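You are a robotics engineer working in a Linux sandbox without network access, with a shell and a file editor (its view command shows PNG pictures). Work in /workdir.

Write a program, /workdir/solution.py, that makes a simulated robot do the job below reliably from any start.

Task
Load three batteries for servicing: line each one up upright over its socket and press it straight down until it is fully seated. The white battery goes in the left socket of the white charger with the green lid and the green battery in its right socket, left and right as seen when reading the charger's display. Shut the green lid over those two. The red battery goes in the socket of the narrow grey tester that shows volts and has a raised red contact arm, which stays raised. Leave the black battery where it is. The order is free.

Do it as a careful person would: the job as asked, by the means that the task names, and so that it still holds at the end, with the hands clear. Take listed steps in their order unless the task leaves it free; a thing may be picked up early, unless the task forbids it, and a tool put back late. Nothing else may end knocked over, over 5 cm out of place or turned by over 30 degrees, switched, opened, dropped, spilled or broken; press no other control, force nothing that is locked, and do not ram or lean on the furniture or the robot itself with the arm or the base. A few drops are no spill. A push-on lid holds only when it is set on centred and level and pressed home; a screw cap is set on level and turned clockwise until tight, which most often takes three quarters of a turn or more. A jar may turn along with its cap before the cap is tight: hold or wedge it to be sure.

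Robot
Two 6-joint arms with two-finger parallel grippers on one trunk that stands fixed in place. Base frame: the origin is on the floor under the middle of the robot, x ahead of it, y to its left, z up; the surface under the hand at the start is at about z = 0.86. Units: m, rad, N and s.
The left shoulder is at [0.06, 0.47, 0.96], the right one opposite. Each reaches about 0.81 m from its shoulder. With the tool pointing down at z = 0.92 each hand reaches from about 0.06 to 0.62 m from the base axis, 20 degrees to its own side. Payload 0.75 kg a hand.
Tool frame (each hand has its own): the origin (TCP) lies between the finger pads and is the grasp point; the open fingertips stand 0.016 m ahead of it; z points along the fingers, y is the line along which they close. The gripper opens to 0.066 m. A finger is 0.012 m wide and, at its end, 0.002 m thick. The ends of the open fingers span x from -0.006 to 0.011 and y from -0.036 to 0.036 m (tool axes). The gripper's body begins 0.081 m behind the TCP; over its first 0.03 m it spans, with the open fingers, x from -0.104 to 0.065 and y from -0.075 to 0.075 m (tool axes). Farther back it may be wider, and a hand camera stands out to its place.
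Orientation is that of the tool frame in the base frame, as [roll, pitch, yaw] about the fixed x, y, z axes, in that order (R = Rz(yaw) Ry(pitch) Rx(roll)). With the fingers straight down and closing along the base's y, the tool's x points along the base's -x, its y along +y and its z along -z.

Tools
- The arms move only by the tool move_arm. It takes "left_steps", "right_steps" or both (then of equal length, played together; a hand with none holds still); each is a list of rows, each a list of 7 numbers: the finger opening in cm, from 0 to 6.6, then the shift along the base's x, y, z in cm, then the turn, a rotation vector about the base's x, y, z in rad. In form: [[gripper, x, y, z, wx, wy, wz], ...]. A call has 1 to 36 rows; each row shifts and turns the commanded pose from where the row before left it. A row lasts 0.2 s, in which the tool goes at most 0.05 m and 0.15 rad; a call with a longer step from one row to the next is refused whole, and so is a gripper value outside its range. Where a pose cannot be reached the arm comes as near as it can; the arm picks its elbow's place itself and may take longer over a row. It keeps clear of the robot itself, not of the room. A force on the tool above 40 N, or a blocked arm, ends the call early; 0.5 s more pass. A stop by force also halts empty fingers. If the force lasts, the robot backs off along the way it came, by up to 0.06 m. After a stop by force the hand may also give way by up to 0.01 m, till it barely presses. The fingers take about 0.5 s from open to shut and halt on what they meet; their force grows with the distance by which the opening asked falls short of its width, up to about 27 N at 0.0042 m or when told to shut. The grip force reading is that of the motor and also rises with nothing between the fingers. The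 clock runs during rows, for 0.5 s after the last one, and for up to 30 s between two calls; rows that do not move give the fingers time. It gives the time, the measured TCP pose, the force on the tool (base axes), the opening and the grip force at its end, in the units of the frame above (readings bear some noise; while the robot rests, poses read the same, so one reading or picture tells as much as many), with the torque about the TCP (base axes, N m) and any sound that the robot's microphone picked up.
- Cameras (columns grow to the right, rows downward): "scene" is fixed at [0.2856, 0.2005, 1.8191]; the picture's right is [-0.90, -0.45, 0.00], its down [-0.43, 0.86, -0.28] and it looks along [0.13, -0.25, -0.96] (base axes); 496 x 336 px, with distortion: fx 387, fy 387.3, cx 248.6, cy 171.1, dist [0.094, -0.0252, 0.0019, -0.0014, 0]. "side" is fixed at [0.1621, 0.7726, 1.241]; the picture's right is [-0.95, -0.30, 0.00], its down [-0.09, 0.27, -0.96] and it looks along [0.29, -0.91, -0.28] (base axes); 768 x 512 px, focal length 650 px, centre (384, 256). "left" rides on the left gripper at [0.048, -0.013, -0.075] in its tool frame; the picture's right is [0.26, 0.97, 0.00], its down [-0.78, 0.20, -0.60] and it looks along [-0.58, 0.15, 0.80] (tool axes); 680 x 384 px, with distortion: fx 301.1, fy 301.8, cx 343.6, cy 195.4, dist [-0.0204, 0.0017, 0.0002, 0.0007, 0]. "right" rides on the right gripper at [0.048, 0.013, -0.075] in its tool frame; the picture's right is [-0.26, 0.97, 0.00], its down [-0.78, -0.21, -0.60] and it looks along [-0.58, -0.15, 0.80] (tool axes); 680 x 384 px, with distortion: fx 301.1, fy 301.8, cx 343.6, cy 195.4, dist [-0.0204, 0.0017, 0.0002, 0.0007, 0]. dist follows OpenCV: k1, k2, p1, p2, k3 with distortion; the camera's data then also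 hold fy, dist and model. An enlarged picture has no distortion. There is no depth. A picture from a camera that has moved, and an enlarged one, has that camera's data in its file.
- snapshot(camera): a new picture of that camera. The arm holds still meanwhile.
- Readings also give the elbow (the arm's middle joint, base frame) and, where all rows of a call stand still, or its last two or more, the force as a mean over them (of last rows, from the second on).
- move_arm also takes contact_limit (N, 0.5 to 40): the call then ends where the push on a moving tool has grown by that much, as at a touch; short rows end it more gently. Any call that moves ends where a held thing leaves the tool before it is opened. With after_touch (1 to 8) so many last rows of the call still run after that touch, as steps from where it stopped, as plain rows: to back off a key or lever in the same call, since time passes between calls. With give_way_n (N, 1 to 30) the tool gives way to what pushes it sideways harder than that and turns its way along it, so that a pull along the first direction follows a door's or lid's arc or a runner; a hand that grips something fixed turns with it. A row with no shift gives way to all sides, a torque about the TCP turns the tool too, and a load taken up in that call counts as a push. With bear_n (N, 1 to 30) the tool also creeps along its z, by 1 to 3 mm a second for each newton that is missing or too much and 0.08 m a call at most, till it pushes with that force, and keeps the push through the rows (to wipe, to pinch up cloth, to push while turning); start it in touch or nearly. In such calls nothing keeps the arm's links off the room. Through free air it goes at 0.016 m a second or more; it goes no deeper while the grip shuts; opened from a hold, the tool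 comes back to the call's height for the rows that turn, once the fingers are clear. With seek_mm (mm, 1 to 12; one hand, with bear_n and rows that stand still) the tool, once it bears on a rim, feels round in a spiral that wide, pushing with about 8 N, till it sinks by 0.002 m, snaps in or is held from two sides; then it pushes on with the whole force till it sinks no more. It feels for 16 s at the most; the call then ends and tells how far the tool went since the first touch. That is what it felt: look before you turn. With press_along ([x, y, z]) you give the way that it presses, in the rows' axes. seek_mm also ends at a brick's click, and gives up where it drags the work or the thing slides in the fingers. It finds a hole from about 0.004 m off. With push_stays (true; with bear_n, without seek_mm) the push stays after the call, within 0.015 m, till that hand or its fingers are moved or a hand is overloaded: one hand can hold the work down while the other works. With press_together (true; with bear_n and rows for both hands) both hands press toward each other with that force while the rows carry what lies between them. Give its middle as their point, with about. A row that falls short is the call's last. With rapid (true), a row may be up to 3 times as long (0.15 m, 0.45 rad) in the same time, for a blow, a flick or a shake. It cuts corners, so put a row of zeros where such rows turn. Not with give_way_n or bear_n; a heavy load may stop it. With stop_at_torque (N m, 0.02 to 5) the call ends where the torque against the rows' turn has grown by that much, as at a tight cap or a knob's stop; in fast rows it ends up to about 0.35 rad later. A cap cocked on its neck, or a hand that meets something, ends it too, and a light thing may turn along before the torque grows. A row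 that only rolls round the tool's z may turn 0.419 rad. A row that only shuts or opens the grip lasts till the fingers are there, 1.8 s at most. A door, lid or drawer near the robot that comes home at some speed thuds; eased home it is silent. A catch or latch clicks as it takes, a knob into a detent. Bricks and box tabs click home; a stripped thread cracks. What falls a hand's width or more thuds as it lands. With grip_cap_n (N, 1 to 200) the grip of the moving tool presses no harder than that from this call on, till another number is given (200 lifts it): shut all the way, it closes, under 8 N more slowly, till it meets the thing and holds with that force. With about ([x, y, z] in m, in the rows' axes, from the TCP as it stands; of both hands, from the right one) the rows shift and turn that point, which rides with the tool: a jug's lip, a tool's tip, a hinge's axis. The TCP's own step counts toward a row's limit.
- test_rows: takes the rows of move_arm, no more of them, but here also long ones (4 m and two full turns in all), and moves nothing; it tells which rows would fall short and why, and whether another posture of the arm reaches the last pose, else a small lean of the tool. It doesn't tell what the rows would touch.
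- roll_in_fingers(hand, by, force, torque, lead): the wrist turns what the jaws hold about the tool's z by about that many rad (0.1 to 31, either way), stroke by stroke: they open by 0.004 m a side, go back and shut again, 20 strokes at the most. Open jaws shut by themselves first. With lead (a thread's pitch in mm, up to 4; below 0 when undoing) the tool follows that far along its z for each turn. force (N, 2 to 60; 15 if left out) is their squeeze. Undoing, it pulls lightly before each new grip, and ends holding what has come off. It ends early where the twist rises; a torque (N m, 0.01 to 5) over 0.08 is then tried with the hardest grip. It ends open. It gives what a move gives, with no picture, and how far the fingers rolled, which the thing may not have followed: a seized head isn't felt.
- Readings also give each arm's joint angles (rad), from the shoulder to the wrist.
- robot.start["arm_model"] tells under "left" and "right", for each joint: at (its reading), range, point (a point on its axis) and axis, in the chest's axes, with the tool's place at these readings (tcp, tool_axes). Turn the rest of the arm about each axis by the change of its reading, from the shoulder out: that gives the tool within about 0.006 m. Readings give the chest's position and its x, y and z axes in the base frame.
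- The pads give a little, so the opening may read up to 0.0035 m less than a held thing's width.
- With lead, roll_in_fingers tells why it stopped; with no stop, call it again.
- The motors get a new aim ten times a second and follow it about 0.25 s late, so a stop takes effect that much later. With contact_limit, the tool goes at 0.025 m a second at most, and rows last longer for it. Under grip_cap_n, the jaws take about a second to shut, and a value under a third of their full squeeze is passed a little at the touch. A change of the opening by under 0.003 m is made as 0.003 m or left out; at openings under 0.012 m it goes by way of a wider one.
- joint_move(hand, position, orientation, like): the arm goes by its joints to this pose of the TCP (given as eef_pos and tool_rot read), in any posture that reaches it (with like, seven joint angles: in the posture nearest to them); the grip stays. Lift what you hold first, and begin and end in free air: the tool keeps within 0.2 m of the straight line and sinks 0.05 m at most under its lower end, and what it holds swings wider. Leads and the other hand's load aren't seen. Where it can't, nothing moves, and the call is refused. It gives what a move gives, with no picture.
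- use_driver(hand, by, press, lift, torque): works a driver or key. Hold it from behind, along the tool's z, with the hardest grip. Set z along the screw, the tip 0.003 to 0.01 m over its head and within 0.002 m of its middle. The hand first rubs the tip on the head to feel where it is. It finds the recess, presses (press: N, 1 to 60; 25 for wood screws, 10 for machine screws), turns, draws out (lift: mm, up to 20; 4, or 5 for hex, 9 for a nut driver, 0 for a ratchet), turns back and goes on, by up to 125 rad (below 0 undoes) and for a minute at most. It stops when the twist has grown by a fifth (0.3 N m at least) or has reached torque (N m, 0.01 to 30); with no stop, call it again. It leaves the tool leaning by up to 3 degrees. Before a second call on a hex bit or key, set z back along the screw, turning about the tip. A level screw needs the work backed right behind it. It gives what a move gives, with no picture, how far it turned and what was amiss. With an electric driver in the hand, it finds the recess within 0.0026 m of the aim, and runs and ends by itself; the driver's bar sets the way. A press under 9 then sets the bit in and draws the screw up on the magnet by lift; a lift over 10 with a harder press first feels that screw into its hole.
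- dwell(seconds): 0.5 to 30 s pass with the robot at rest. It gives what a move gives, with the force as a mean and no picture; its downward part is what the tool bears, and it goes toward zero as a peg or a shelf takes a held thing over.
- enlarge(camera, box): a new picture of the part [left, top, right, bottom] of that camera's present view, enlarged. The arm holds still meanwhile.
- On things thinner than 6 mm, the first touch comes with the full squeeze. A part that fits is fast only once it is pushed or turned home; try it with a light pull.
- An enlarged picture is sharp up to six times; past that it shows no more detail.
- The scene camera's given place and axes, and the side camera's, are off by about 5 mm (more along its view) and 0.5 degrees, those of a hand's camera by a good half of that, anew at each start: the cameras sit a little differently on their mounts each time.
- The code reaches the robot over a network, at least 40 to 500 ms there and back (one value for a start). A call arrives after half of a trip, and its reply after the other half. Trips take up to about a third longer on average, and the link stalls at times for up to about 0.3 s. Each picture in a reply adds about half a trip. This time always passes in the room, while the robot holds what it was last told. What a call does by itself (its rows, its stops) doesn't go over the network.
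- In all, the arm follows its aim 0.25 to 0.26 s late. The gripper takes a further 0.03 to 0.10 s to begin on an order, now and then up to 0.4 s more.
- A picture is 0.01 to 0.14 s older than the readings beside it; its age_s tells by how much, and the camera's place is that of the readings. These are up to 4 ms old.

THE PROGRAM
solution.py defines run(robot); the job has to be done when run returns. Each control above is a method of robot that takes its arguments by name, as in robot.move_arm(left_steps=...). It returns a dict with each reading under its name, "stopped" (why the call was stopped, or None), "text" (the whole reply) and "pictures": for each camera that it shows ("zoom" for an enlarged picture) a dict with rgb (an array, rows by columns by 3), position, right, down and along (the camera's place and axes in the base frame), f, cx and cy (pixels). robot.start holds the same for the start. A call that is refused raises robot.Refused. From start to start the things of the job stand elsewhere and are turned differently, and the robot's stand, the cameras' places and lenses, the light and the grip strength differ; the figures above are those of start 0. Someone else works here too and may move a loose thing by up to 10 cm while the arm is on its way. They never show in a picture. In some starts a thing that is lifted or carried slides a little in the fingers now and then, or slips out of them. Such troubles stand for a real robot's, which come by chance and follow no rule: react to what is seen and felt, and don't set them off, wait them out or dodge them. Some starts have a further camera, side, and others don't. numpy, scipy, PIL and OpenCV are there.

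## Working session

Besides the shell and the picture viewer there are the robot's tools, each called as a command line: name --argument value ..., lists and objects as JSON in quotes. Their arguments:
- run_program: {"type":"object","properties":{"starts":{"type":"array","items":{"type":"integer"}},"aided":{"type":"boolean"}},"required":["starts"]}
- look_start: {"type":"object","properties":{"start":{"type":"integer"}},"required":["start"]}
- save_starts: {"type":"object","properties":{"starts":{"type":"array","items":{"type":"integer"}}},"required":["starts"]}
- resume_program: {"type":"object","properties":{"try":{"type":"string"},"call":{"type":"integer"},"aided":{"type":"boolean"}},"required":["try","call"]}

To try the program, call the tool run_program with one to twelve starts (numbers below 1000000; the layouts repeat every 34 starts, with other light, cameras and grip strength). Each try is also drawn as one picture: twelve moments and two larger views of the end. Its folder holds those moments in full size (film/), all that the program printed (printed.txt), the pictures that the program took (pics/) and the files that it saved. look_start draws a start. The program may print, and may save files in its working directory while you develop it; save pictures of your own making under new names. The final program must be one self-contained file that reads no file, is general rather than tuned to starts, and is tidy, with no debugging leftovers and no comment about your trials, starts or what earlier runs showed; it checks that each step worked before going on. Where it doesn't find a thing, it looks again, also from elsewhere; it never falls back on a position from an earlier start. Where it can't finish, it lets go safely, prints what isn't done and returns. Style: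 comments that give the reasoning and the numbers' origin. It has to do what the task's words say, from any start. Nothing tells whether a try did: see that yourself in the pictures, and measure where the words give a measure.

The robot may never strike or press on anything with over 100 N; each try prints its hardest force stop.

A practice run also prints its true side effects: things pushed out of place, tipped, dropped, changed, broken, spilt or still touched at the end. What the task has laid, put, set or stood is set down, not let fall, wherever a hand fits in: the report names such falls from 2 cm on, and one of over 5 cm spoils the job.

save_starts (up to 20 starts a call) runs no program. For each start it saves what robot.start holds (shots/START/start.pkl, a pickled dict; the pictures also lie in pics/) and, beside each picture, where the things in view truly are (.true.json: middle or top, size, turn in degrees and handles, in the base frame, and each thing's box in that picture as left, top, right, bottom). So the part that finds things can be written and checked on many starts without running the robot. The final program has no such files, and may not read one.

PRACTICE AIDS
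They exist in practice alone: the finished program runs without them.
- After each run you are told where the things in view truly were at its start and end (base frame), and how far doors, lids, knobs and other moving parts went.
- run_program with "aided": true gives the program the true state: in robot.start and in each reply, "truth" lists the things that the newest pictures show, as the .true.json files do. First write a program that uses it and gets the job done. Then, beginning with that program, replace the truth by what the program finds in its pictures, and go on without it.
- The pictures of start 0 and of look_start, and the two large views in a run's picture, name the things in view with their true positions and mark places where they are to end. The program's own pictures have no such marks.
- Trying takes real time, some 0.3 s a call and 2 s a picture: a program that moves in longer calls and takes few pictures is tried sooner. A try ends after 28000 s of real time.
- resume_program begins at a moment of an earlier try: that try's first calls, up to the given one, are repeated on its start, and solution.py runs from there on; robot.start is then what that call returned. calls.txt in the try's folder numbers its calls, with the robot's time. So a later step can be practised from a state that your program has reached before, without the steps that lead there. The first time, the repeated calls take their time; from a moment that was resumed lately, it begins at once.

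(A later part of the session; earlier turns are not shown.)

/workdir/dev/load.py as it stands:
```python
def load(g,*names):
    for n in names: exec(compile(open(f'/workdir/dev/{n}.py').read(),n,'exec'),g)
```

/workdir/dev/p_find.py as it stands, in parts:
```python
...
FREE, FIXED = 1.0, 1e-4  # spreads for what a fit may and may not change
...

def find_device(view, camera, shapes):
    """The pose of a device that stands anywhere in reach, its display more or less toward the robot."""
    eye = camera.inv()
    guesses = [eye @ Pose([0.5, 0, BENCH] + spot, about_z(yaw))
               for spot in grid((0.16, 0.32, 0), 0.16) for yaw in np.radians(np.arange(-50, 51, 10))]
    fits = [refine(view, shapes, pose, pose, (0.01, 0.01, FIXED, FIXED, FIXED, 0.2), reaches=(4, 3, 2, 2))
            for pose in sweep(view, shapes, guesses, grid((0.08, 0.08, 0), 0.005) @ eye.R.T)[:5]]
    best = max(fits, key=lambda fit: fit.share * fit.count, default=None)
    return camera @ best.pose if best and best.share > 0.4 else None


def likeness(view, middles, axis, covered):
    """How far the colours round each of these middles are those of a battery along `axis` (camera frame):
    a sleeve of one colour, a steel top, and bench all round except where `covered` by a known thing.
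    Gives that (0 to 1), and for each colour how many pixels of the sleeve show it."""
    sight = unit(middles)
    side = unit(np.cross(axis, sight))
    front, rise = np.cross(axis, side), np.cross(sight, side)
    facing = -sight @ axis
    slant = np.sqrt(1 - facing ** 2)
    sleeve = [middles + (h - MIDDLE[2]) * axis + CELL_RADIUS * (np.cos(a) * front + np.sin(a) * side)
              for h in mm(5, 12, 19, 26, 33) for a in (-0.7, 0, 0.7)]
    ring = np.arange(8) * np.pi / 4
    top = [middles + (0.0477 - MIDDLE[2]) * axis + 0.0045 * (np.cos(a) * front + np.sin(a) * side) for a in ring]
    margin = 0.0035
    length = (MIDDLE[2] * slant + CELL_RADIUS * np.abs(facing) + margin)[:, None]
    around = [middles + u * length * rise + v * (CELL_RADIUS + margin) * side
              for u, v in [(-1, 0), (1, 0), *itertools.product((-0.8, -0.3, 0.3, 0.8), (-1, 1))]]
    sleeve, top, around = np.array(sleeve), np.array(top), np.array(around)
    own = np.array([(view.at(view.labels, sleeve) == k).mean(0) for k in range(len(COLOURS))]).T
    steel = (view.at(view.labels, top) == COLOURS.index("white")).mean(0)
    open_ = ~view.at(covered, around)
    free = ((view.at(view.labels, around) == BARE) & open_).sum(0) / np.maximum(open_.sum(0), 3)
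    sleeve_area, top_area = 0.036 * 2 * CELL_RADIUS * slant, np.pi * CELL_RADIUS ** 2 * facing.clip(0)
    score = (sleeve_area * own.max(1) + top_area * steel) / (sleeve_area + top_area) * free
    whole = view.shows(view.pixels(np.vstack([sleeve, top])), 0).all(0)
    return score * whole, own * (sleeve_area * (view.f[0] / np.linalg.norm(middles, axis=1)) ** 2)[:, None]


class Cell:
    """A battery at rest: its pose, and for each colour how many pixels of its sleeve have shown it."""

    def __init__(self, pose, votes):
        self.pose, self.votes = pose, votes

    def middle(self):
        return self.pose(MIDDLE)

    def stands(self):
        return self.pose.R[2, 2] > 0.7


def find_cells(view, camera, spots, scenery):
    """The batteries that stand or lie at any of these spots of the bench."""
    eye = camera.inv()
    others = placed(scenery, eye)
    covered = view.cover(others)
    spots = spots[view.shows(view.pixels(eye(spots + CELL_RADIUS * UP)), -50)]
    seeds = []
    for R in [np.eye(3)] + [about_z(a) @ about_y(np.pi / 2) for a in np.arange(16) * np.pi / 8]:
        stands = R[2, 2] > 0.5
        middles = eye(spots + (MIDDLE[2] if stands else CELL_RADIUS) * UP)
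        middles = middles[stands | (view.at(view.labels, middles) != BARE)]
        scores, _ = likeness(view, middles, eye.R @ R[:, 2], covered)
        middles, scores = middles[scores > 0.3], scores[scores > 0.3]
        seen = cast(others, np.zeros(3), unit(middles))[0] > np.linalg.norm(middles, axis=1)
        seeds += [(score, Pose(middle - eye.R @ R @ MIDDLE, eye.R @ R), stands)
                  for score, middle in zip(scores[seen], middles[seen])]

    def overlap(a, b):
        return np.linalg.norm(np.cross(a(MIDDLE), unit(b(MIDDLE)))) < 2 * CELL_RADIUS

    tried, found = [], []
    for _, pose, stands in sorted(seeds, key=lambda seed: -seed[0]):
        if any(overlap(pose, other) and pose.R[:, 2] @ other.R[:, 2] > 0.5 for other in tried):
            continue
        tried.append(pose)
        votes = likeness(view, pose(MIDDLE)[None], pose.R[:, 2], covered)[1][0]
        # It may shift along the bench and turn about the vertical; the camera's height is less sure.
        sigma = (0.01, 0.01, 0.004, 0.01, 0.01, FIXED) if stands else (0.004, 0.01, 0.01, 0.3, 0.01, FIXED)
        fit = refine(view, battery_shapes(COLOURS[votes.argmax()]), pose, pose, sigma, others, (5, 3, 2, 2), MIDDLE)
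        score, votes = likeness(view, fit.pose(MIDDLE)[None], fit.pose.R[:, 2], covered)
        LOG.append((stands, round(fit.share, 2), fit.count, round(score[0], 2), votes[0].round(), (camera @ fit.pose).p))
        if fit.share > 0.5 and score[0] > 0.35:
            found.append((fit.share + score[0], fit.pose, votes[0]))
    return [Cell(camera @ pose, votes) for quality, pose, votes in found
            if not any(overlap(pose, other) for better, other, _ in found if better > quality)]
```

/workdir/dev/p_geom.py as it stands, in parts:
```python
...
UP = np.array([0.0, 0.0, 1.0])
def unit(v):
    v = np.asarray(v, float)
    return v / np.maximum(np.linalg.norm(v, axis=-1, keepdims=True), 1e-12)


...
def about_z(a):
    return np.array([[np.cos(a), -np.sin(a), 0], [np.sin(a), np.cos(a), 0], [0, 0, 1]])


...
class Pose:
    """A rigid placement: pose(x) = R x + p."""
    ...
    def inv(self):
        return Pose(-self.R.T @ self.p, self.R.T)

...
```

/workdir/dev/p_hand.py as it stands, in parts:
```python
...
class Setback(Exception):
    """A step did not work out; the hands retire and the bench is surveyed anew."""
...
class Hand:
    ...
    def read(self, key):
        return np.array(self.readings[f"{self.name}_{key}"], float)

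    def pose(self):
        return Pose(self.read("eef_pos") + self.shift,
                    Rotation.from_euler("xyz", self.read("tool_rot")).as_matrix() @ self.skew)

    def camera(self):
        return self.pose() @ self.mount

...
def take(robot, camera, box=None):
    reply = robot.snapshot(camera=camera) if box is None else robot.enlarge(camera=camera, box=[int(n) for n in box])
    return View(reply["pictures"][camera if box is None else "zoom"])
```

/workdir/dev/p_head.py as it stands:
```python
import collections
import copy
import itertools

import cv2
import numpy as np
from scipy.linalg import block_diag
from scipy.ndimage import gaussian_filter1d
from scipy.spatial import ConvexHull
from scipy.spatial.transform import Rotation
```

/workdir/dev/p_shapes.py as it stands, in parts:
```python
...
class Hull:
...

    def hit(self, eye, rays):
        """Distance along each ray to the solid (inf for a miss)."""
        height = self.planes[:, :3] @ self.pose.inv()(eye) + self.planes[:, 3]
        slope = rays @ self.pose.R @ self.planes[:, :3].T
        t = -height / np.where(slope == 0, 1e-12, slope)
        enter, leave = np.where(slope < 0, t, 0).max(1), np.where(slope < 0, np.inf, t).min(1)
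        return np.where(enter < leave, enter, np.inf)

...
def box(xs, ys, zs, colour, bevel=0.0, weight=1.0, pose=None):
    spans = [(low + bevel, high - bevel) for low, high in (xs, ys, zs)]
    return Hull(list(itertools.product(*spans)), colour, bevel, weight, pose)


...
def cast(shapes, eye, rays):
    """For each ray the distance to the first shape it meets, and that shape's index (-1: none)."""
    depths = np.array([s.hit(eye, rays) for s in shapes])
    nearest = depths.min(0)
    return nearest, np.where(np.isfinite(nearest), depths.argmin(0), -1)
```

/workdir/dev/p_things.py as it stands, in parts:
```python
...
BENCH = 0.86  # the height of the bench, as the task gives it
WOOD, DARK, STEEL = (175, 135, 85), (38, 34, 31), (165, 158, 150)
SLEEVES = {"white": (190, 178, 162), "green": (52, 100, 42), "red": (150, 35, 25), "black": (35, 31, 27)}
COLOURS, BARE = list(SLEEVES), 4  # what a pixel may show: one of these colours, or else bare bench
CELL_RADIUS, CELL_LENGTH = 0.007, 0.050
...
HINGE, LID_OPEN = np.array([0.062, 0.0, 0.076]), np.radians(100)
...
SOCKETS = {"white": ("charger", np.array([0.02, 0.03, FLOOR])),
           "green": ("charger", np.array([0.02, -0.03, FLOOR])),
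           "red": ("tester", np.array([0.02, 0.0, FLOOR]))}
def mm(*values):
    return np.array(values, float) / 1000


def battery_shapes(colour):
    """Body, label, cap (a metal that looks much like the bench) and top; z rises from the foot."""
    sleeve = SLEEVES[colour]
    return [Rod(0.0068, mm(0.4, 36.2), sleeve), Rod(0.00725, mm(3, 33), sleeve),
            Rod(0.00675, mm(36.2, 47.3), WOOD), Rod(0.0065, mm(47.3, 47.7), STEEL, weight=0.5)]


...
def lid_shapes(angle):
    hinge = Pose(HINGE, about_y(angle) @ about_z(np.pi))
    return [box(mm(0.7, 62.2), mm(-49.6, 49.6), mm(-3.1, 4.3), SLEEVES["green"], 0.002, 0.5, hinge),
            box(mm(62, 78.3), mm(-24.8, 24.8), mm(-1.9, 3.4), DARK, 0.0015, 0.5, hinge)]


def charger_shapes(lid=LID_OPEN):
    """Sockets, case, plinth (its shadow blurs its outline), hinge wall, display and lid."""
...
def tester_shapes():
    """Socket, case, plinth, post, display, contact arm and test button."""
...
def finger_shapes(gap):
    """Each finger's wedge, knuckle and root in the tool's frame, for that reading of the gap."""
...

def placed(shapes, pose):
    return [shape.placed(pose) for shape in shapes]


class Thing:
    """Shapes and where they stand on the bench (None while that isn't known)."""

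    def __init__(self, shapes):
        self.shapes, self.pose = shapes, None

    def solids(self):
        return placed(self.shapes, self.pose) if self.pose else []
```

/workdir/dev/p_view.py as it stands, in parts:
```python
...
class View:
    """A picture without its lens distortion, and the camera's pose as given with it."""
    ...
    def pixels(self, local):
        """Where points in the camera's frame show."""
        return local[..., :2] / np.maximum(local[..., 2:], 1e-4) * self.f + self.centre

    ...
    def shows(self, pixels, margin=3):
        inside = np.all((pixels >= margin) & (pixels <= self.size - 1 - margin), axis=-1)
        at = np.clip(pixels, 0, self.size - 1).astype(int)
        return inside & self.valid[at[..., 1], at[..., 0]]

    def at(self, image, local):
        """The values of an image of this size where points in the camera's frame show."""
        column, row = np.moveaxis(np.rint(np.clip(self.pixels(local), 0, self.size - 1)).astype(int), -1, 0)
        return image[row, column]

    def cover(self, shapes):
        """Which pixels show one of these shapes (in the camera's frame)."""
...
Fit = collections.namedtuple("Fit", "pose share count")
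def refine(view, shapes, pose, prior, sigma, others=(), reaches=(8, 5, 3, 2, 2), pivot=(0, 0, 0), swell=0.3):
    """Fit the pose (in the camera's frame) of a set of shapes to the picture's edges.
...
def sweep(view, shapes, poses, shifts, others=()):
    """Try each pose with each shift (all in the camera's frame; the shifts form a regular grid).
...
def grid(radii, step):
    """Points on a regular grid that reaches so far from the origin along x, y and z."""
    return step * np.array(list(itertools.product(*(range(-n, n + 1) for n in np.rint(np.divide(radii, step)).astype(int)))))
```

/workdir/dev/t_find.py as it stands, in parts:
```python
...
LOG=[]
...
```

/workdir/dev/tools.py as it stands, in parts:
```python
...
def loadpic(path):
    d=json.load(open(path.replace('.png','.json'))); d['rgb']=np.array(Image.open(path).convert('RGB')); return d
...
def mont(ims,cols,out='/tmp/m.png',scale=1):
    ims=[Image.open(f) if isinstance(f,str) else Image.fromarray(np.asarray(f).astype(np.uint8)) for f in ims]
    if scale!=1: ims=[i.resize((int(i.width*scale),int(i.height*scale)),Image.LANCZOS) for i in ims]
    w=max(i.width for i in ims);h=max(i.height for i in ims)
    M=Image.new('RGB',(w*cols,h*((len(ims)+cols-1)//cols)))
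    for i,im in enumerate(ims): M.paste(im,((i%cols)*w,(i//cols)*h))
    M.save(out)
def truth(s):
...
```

View /tmp/m.png

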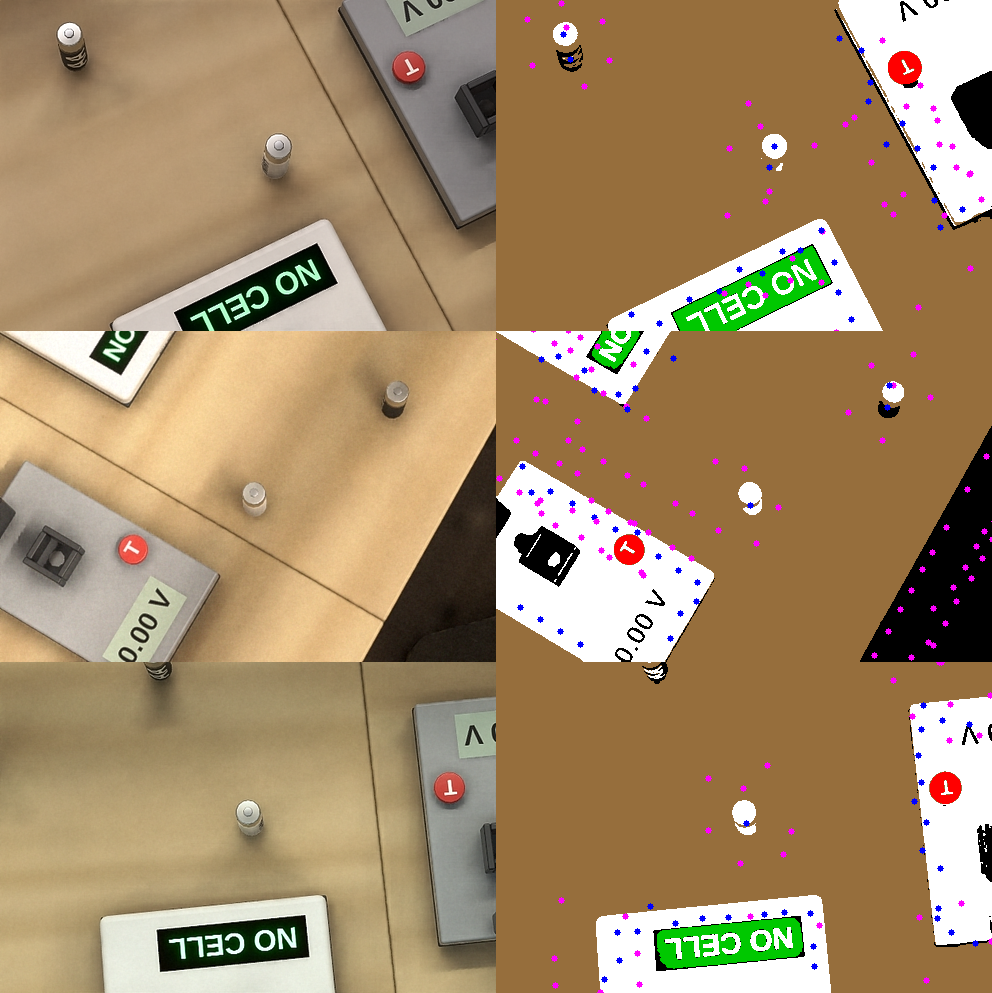

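```bash
cd /workdir/dev; python3 - <<'E'
s=open('p_find.py').read()
s=s.replace('''    open_ = ~view.at(covered, around)
    free = ((view.at(view.labels, around) == BARE) & open_).sum(0) / np.maximum(open_.sum(0), 3)
    sleeve_area, top_area = 0.036 * 2 * CELL_RADIUS * slant, np.pi * CELL_RADIUS ** 2 * facing.clip(0)
    score = (sleeve_area * own.max(1) + top_area * steel) / (sleeve_area + top_area) * free
''','''    near = view.at(view.labels, around)
    free = ((near == BARE) | view.at(covered, around) & (near != own.argmax(1))).mean(0)
    sleeve_area, top_area = 0.036 * 2 * CELL_RADIUS * slant, np.pi * CELL_RADIUS ** 2 * facing.clip(0)
    # The top counts double: it is always lit, while a white sleeve in the shade looks like the bench.
    score = (sleeve_area * own.max(1) + 2 * top_area * steel) / (sleeve_area + 2 * top_area) * free ** 2
''')
s=s.replace('''        seen = cast(others, np.zeros(3), unit(middles))[0] > np.linalg.norm(middles, axis=1)
''','''        seen = cast(others, np.zeros(3), unit(middles))[0] > np.linalg.norm(middles, axis=1)
''')
s=s.replace('''    seeds = []
''','''    spots = spots[gaps(scenery, spots + CELL_RADIUS * UP) > CELL_RADIUS / 2]
    seeds = []
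''')
s=s.replace("if fit.share > 0.5 and score[0] > 0.35:","if fit.share > 0.35 and fit.share * score[0] > 0.25:")
open('p_find.py','w').write(s)
s=open('p_shapes.py').read()
s=s.replace('''    def hit(self''','''    def gap(self, points):
        """How far the points lie outside the solid, at least (below zero: inside)."""
        return (self.pose.inv()(points) @ self.planes[:, :3].T + self.planes[:, 3]).max(-1)

    def hit(self''')
s+='''

def gaps(shapes, points):
    return np.min([shape.gap(points) for shape in shapes], axis=0)
'''
open('p_shapes.py','w').write(s)
E
cd ..; sed -i 's/        for col in SLEEVES:\n            tr/XX/' dev/t_find.py; cat >> dev/t_find.py <<'E'
        bad=[(float(l[1]*l[3]),float(l[1]),float(l[3]),bool(l[0])) for l in LOG if min(np.linalg.norm(l[5]-(T[col]+c.p-T['charger'])) for col in SLEEVES)>.06]
        if bad and max(bad)[0]>.1: print('     worst false',max(bad))
E
python3 dev/t_find.py 2>&1 | sed 's/np.float64//g; s/array//g; s/np.True_/T/g; s/  */ /g'
```

```text
1 005_zoom.png 11 0.5
 white [(([-1., -1., 0.]), T)] [((0.56), 43, (0.92), ([137., 0., 0., 0.]))] lying []
1 006_zoom.png 22 1.1
 green [(([-0., -1., -0.]), T)] [((0.87), 47, (1.0), ([ 0., 382., 0., 0.]))] lying []
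 black [(([-1., -1., 0.]), T)] [((0.91), 46, (0.9), ([ 99., 0., 0., 247.]))] lying []
 worst false (0.126, 0.3, 0.42, False)
1 007_zoom.png 29 1.3
 red [(([-1., 1., -0.]), T)] [((0.87), 45, (1.0), ([ 0., 0., 422., 0.]))] lying []
 FALSE [0.551 0.3127 0.86 ] True [((0.49), 34, (0.54), ([124., 0., 0., 0.]))]
 worst false (0.2646, 0.49, 0.54, True)
1 008_zoom.png 17 0.9
 white [(([-0., -0., 0.]), T)] [((0.56), 39, (0.93), ([154., 0., 0., 0.]))] lying []
 green [(([-0., -1., -0.]), T)] [((0.9), 46, (0.96), ([ 0., 331., 0., 25.]))] lying []
 black [(([-1., -1., 0.]), T)] [((0.91), 46, (0.92), ([ 99., 0., 0., 272.]))] lying []
2 005_zoom.png 15 1.1
 white [(([-0., 1., 0.]), T)] [((0.75), 37, (0.94), ([155., 0., 0., 0.]))] lying []
 black [(([-1., 1., -0.]), T)] [((0.72), 42, (1.0), ([ 0., 0., 0., 296.]))] lying []
2 006_zoom.png 20 1.3
 green [(([-1., 1., -0.]), T)] [((0.76), 42, (0.95), ([ 0., 328., 0., 50.]))] lying []
 black [(([-1., 1., -0.]), T)] [((0.61), 38, (0.81), ([ 0., 0., 0., 299.]))] lying []
 worst false (0.1656, 0.46, 0.36, False)
2 007_zoom.png 17 1.2
 red [(([ 1., 1., -0.]), T)] [((0.79), 43, (0.91), ([ 0., 0., 205., 0.]))] lying []
2 008_zoom.png 15 1.2
 white [(([-0., 1., 0.]), T)] [((0.78), 37, (0.97), ([183., 0., 0., 0.]))] lying []
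 green [(([-0., 0., -0.]), T)] [((0.73), 38, (0.75), ([ 0., 303., 0., 50.]))] lying []
 black [(([-1., 1., -0.]), T)] [((0.67), 41, (0.98), ([ 0., 0., 0., 276.]))] lying []
11 005_zoom.png 20 0.9
 white [(([-1., -0., 0.]), T)] [((0.47), 49, (0.74), ([56., 0., 0., 0.]))] lying []
 black [(([-1., -0., 0.]), T)] [((0.91), 48, (0.91), ([ 0., 0., 0., 370.]))] lying []
11 006_zoom.png 18 1.3
 green [(([-0., -1., 0.]), T)] [((0.87), 49, (0.93), ([ 0., 258., 0., 47.]))] lying []
11 007_zoom.png 36 2.0
 red [(([-1., 2., -0.]), T)] [((0.85), 50, (0.97), ([ 0., 0., 545., 0.]))] lying []
 worst false (0.1705, 0.55, 0.31, False)
11 008_zoom.png 14 1.4
 white [(([-1., -0., 0.]), T)] [((0.43), 49, (0.74), ([56., 0., 0., 0.]))] lying []
 black [(([-1., -0., 0.]), T)] [((0.91), 48, (0.84), ([ 0., 0., 0., 268.]))] lying []
13 005_zoom.png 14 0.7
 white [(([0., 0., 0.]), T)] [((0.68), 41, (0.96), ([193., 0., 0., 0.]))] lying []
 black [(([ 1., -0., -0.]), T)] [((0.65), 45, (0.92), ([ 0., 0., 0., 185.]))] lying []
13 006_zoom.png 21 1.5
 green [(([ 1., 0., -0.]), T)] [((0.88), 44, (0.93), ([ 0., 339., 0., 56.]))] lying []
 worst false (0.10890000000000001, 0.33, 0.33, True)
13 007_zoom.png 11 0.7
 red [(([-1., -1., 0.]), T)] [((0.81), 47, (0.91), ([ 0., 0., 165., 0.]))] lying []
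13 008_zoom.png 11 1.3
 white [(([0., 0., 0.]), T)] [((0.7), 41, (0.99), ([225., 0., 0., 0.]))] lying []
 black [(([ 1., -0., -0.]), T)] [((0.64), 45, (0.87), ([ 19., 0., 0., 130.]))] lying []
```

```bash
cd /workdir/dev; python3 - <<'E'
s=open('p_head.py').read()
s=s.replace("from scipy.spatial import ConvexHull","from scipy.optimize import linear_sum_assignment\nfrom scipy.spatial import ConvexHull, cKDTree")
open('p_head.py','w').write(s)

s=open('p_things.py').read()
s=s.replace('''def placed(shapes, pose):''','''def hand_shapes(gap):
    """Fingers, camera, finger rail, the block opposite the camera, and wrist, in the tool's frame."""
    spans = [((30, 66), (-28, 28), (-100, -66)), ((-35, 35), (-75, 75), (-115, -81)),
             ((-112, -30), (-22, 22), (-140, -90)), ((-40, 40), (-40, 40), (-240, -110))]
    return finger_shapes(gap) + [box(*(mm(*span) for span in block), DARK) for block in spans]


def placed(shapes, pose):''')
s=s[:s.index('class Thing')].rstrip()+'\n'
open('p_things.py','w').write(s)

s=open('p_view.py').read()
s+='''

def track(view, shapes, guesses, shifts, sigma, others=(), pivot=(0, 0, 0), swell=0.3):
    """Fit shapes that are expected at the first guess, but may be near any guess moved by any shift."""
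    expected = guesses[0]
    fits = [refine(view, shapes, pose, expected, sigma, others, pivot=pivot, swell=swell)
            for pose in [expected, *sweep(view, shapes, guesses, shifts, others)[:3]]]
    return max(fits, key=lambda fit: fit.share * np.sqrt(fit.count))


def skin(shapes, step):
    """Points about `step` apart on the surface of these shapes."""
    corners = np.vstack([shape.pose(shape.hull) for shape in shapes])
    points = (corners.min(0) + corners.max(0)) / 2 + grid(np.ptp(corners, axis=0) / 2 + step, step)
    return points[np.abs(gaps(shapes, points)) <= step / 2]
'''
open('p_view.py','w').write(s)

s=open('p_find.py').read()
a=s.index('def find_device'); b=s.index('def likeness')
s=s[:a]+'''def find_device(view, camera, shapes, last):
    """Fit a device where it was last seen or, failing that, anywhere in reach with its display more or
    less toward the robot."""
    eye = camera.inv()

    def fit_at(pose):
        fit = refine(view, shapes, pose, pose, (0.01, 0.01, FIXED, FIXED, FIXED, 0.2), reaches=(4, 3, 2, 2))
        return fit._replace(pose=camera @ fit.pose)

    fits = [fit_at(eye @ last)] if last else []
    if not fits or fits[0].share < 0.7:
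        guesses = [eye @ Pose([0.5, 0, BENCH] + spot, about_z(yaw))
                   for spot in grid((0.16, 0.32, 0), 0.16) for yaw in np.radians(np.arange(-50, 51, 10))]
        fits += map(fit_at, sweep(view, shapes, guesses, grid((0.08, 0.08, 0), 0.005) @ eye.R.T)[:5])
    return max(fits, key=lambda fit: fit.share * fit.count, default=Fit(None, 0.0, 0))


def find_lid(view, charger):
    """The angle of the lid of a charger at this pose (camera frame): where it covers most green."""
    green = view.labels == COLOURS.index("green")
    angles = np.radians(np.arange(0, 101, 5))
    covers = [view.cover(placed(lid_shapes(angle)[:1], charger)) for angle in angles]
    return angles[np.argmax([2 * np.sum(green & cover) - np.sum(cover) for cover in covers])]


'''+s[b:]
s=s.replace('''    """A battery at rest: its pose, and for each colour how many pixels of its sleeve have shown it."""

    def __init__(self, pose, votes):
        self.pose, self.votes = pose, votes
''','''    """What looks like a battery at rest: its pose, how much it looks like one (0 to 1), and for each
    colour how many pixels of its sleeve have shown it."""

    def __init__(self, pose, quality, votes):
        self.pose, self.quality, self.votes = pose, quality, votes
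        self.doubts = 0  # how often a hand's camera has failed to see it there

    def belief(self, colour):
        """Seen from straight above a battery shows no sleeve, and may then be of any colour."""
        return self.quality * 0.4 ** self.doubts * (self.votes[COLOURS.index(colour)] + 10) / (self.votes.sum() + 40)
''')
s=s.replace("found.append((fit.share + score[0], fit.pose, votes[0]))","found.append((fit.share * score[0], fit.pose, votes[0]))")
s=s.replace("Cell(camera @ pose, votes) for","Cell(camera @ pose, quality, votes) for")
s=s.replace('''        LOG.append((stands, round(fit.share, 2), fit.count, round(score[0], 2), votes[0].round(), (camera @ fit.pose).p))
''','')
open('p_find.py','w').write(s)
E
cat > p_bench.py <<'E'
# ----------------------------------------------------------------------------------------------
# What is on the bench. Places are as the scene camera gives them: all off by the same few
# millimetres, which each hand takes up when its own camera sights a thing.
# ----------------------------------------------------------------------------------------------
SPOTS = [0.5, 0, BENCH] + grid((0.27, 0.62, 0), 0.0025)  # the part of the bench that a hand can reach


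class Bench:
    def __init__(self, robot):
        self.robot = robot
        self.places = {"charger": None, "tester": None}
        self.lid = LID_OPEN
        self.cells = []  # the batteries that rest on the bench
        self.seated, self.carried = set(), set()  # the colours of the others
        self.clutter = np.zeros((0, 3))

    def socket(self, colour):
        """The middle of the floor of the socket that is meant for this battery."""
        device, floor = SOCKETS[colour]
        return self.places[device](floor)

    def shapes(self, device):
        """A device and the batteries seated in it, in its own frame."""
        shapes = charger_shapes(self.lid) if device == "charger" else tester_shapes()
        for colour in self.seated:
            if SOCKETS[colour][0] == device:
                shapes += placed(battery_shapes(colour), Pose(SOCKETS[colour][1]))
        return shapes

    def scenery(self, but=None):
        return [shape for device, place in self.places.items() if device != but
                for shape in placed(self.shapes(device), place)]

    def obstacles(self, but=None):
        """Points on all that a hand must keep clear of, but for one battery or device."""
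        things = [placed(self.shapes(device), place) for device, place in self.places.items() if device != but]
        things += [placed(battery_shapes("black"), cell.pose) for cell in self.cells if cell is not but]
        return cKDTree(np.vstack([self.clutter, *(skin(shapes, 0.005) for shapes in things)]))

    def named(self):
        """The loose batteries by colour. There is one of each, so the likeliest pairing is taken."""
        colours = [colour for colour in COLOURS if colour not in self.seated | self.carried]
        beliefs = np.array([[cell.belief(colour) for cell in self.cells] for colour in colours])
        return {colours[i]: self.cells[j] for i, j in zip(*linear_sum_assignment(beliefs, maximize=True))}

    def believed(self, colour):
        cell = self.named().get(colour)
        return cell.belief(colour) if cell else 0.0

    def add(self, cells, earlier=()):
        """Take in batteries just found. What was learnt `earlier` of one in the same place still holds."""
        for cell in cells:
            for twin in [*self.cells, *earlier]:
                if np.linalg.norm(twin.middle() - cell.middle()) < 2 * CELL_RADIUS:
                    cell.votes, cell.doubts = cell.votes + twin.votes, twin.doubts
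                    if twin in self.cells:
                        self.cells.remove(twin)
                    break
            self.cells.append(cell)

    def survey(self):
        """Look the bench over with the scene camera."""
        view = take(self.robot, "scene")
        for device in self.places:
            self.locate(view, device)
        self.count_cells(view)
        self.map_clutter(view)

    def locate(self, view, device):
        fit = find_device(view, view.given, self.shapes(device), self.places[device])
        if device == "charger" and fit.pose:
            lid = find_lid(view, view.given.inv() @ fit.pose)
            # The lid's hinge holds nothing: it rests either open or on what is under it.
            lid, before = LID_OPEN if lid > np.radians(60) else lid, self.lid
            if lid != before:
                self.lid = lid
                fit = find_device(view, view.given, self.shapes(device), fit.pose)
        if fit.share < 0.4:
            raise Setback(f"the {device} is not to be seen")
        self.places[device] = fit.pose

    def count_cells(self, view):
        """In the whole picture a battery is a speck of six pixels, so parts of it are enlarged fourfold:
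        first where batteries were and where specks are, then the rest, until all are found."""
        earlier, self.cells = self.cells, []
        eye, width = view.given.inv(), view.size // 4
        bare = (view.labels == BARE).astype(np.float32)
        specks = (1 - bare) * (cv2.blur(bare, (21, 21)) > 0.8) * ~view.cover(placed(self.scenery(), eye))
        spots = SPOTS[view.shows(view.pixels(eye(SPOTS)), 10)]
        worth = view.at(cv2.blur(bare, (31, 31)) + 300 * specks, eye(spots))
        for cell in earlier:
            worth[np.linalg.norm(spots - cell.middle(), axis=1) < 0.03] += 100
        for _ in range(10):
            unknown = [colour for colour in COLOURS if colour not in self.seated | self.carried
                       and self.believed(colour) < 0.2]
            heat = np.zeros(bare.shape, np.float32)
            np.add.at(heat, tuple(view.pixels(eye(spots)).astype(int).T[::-1]), worth)
            heat = cv2.boxFilter(heat, -1, tuple(int(n) for n in width - 30), normalize=False,
                                 borderType=cv2.BORDER_CONSTANT)
            if not unknown or heat.max() < 200:
                break
            middle = np.argwhere(heat >= 0.99 * heat.max()).mean(0)[::-1]
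            if heat[int(middle[1]), int(middle[0])] < 0.9 * heat.max():
                middle = np.argwhere(heat == heat.max())[0][::-1]
            corner = np.clip(middle - width / 2, 0, view.size - width)
            zoom = take(self.robot, "scene", [*corner, *(corner + width)])
            self.add(find_cells(zoom, zoom.given, SPOTS, self.scenery()), earlier)
            worth[zoom.shows(zoom.pixels(zoom.given.inv()(spots)), 35)] = 0

    def map_clutter(self, view):
        """One picture tells no heights. So whatever isn't bench or a known thing counts as high as the
        picture allows: up to 0.15 m, or 0.035 m if it is under 3.5 cm wide (cords, pens)."""
        eye, tone = view.given.inv(), cv2.blur(view.tones, (3, 3))
        wood = np.all(np.abs(tone[..., 1:]) < 0.12 * tone[..., :1], axis=2) & (tone[..., 0] > 0.6)
        _, parts, stats, _ = cv2.connectedComponentsWithStats(opened(wood, 7).astype(np.uint8))
        rows, columns = np.nonzero((parts > 0) & (stats[parts, cv2.CC_STAT_AREA] > 0.01 * wood.size))
        top = np.zeros(wood.shape, np.uint8)
        if len(rows):
            cv2.fillConvexPoly(top, cv2.convexHull(np.c_[columns, rows].astype(np.int32)), 1)
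        known = self.scenery() + [shape for cell in self.cells for shape in placed(battery_shapes("black"), cell.pose)]
        known = cv2.dilate(view.cover(placed(known, eye)).astype(np.uint8), np.ones((7, 7))) > 0
        other = opened((view.labels != BARE) & ~known, 2)
        feet = [0.55, 0, BENCH] + grid((0.4, 0.75, 0), 0.01)
        feet = feet[view.shows(view.pixels(eye(feet))) & (view.at(cv2.erode(top, np.ones((7, 7))), eye(feet)) > 0)]
        heights = np.arange(0.005, 0.15, 0.01)
        points = feet + np.outer(heights, UP)[:, None]
        wide = opened(other, int(0.035 * view.f[0] / (view.given.p[2] - BENCH)))
        solid = np.where(heights[:, None] < 0.04, view.at(other, eye(points)), view.at(wide, eye(points)))
        self.clutter = points[np.logical_and.accumulate(solid)]


def opened(mask, width):
    """The mask without what is narrower than so many pixels."""
    disc = cv2.getStructuringElement(cv2.MORPH_ELLIPSE, (width, width))
    return cv2.morphologyEx(mask.astype(np.uint8), cv2.MORPH_OPEN, disc) > 0
E
cat > t_bench.py <<'E'
import sys,time; sys.path.insert(0,'/workdir/dev')
from load import load; load(globals(),'p_head','p_geom','p_shapes','p_view','p_things','p_hand','p_find','p_bench','tools')
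ims=[]
for s in(1,2,11,13):
    d=f'runs/010_start{s}/pics/'; T=truth(s); v=View(loadpic(sorted(glob.glob(d+'*scene.png'))[-1])); B=Bench(None); t=time.time()
    for dv in B.places: B.locate(v,dv)
    for f in sorted(glob.glob(d+'*zoom.png')):
        z=View(loadpic(f)); B.add(find_cells(z,z.given,SPOTS,B.scenery()))
    print(s,np.degrees(B.lid),{c:(round(float(B.believed(c)),2),((k.pose.p-T[c])*1000).round()) for c,k in B.named().items()},len(B.cells))
    B.map_clutter(v); o=B.obstacles(); print(len(o.data),time.time()-t)
    H=np.zeros((336,496)); P=o.data; ij=np.c_[(P[:,0]-.15)*330,(P[:,1]+.75)*330].astype(int).clip(0,[332,492])
    for a in range(3):
        for b in range(3): np.maximum.at(H,(ij[:,0]+a,ij[:,1]+b),P[:,2]-BENCH+.01)
    ims+=[v.rgb,cv2.applyColorMap((H/.17*255).clip(0,255).astype(np.uint8),cv2.COLORMAP_TURBO)[...,::-1]]
mont(ims,2)
E
cd ..; python3 dev/t_bench.py
```

```text
1 100.0 {'white': (0.47, array([-9., -1.,  0.])), 'green': (0.8, array([-9., -2., -0.])), 'red': (0.82, array([-10.,  -0.,  -0.])), 'black': (0.58, array([-9., -2.,  0.]))} 5
17676 12.667299032211304
2 100.0 {'white': (0.7, array([-1., -1.,  0.])), 'green': (0.46, array([-1., -2., -0.])), 'red': (0.63, array([-0., -1., -0.])), 'black': (0.64, array([-1., -2., -0.]))} 4
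19716 10.111150741577148
11 100.0 {'white': (0.26, array([-1., 15.,  0.])), 'green': (0.63, array([-0., 14.,  0.])), 'red': (0.78, array([-1., 18., -0.])), 'black': (0.73, array([-1., 15.,  0.]))} 4
14088 11.428920984268188
13 100.0 {'white': (0.65, array([7., 2., 0.])), 'green': (0.66, array([ 7.,  2., -0.])), 'red': (0.63, array([6., 1., 0.])), 'black': (0.48, array([ 7.,  2., -0.]))} 4
18026 10.93594241142273
```

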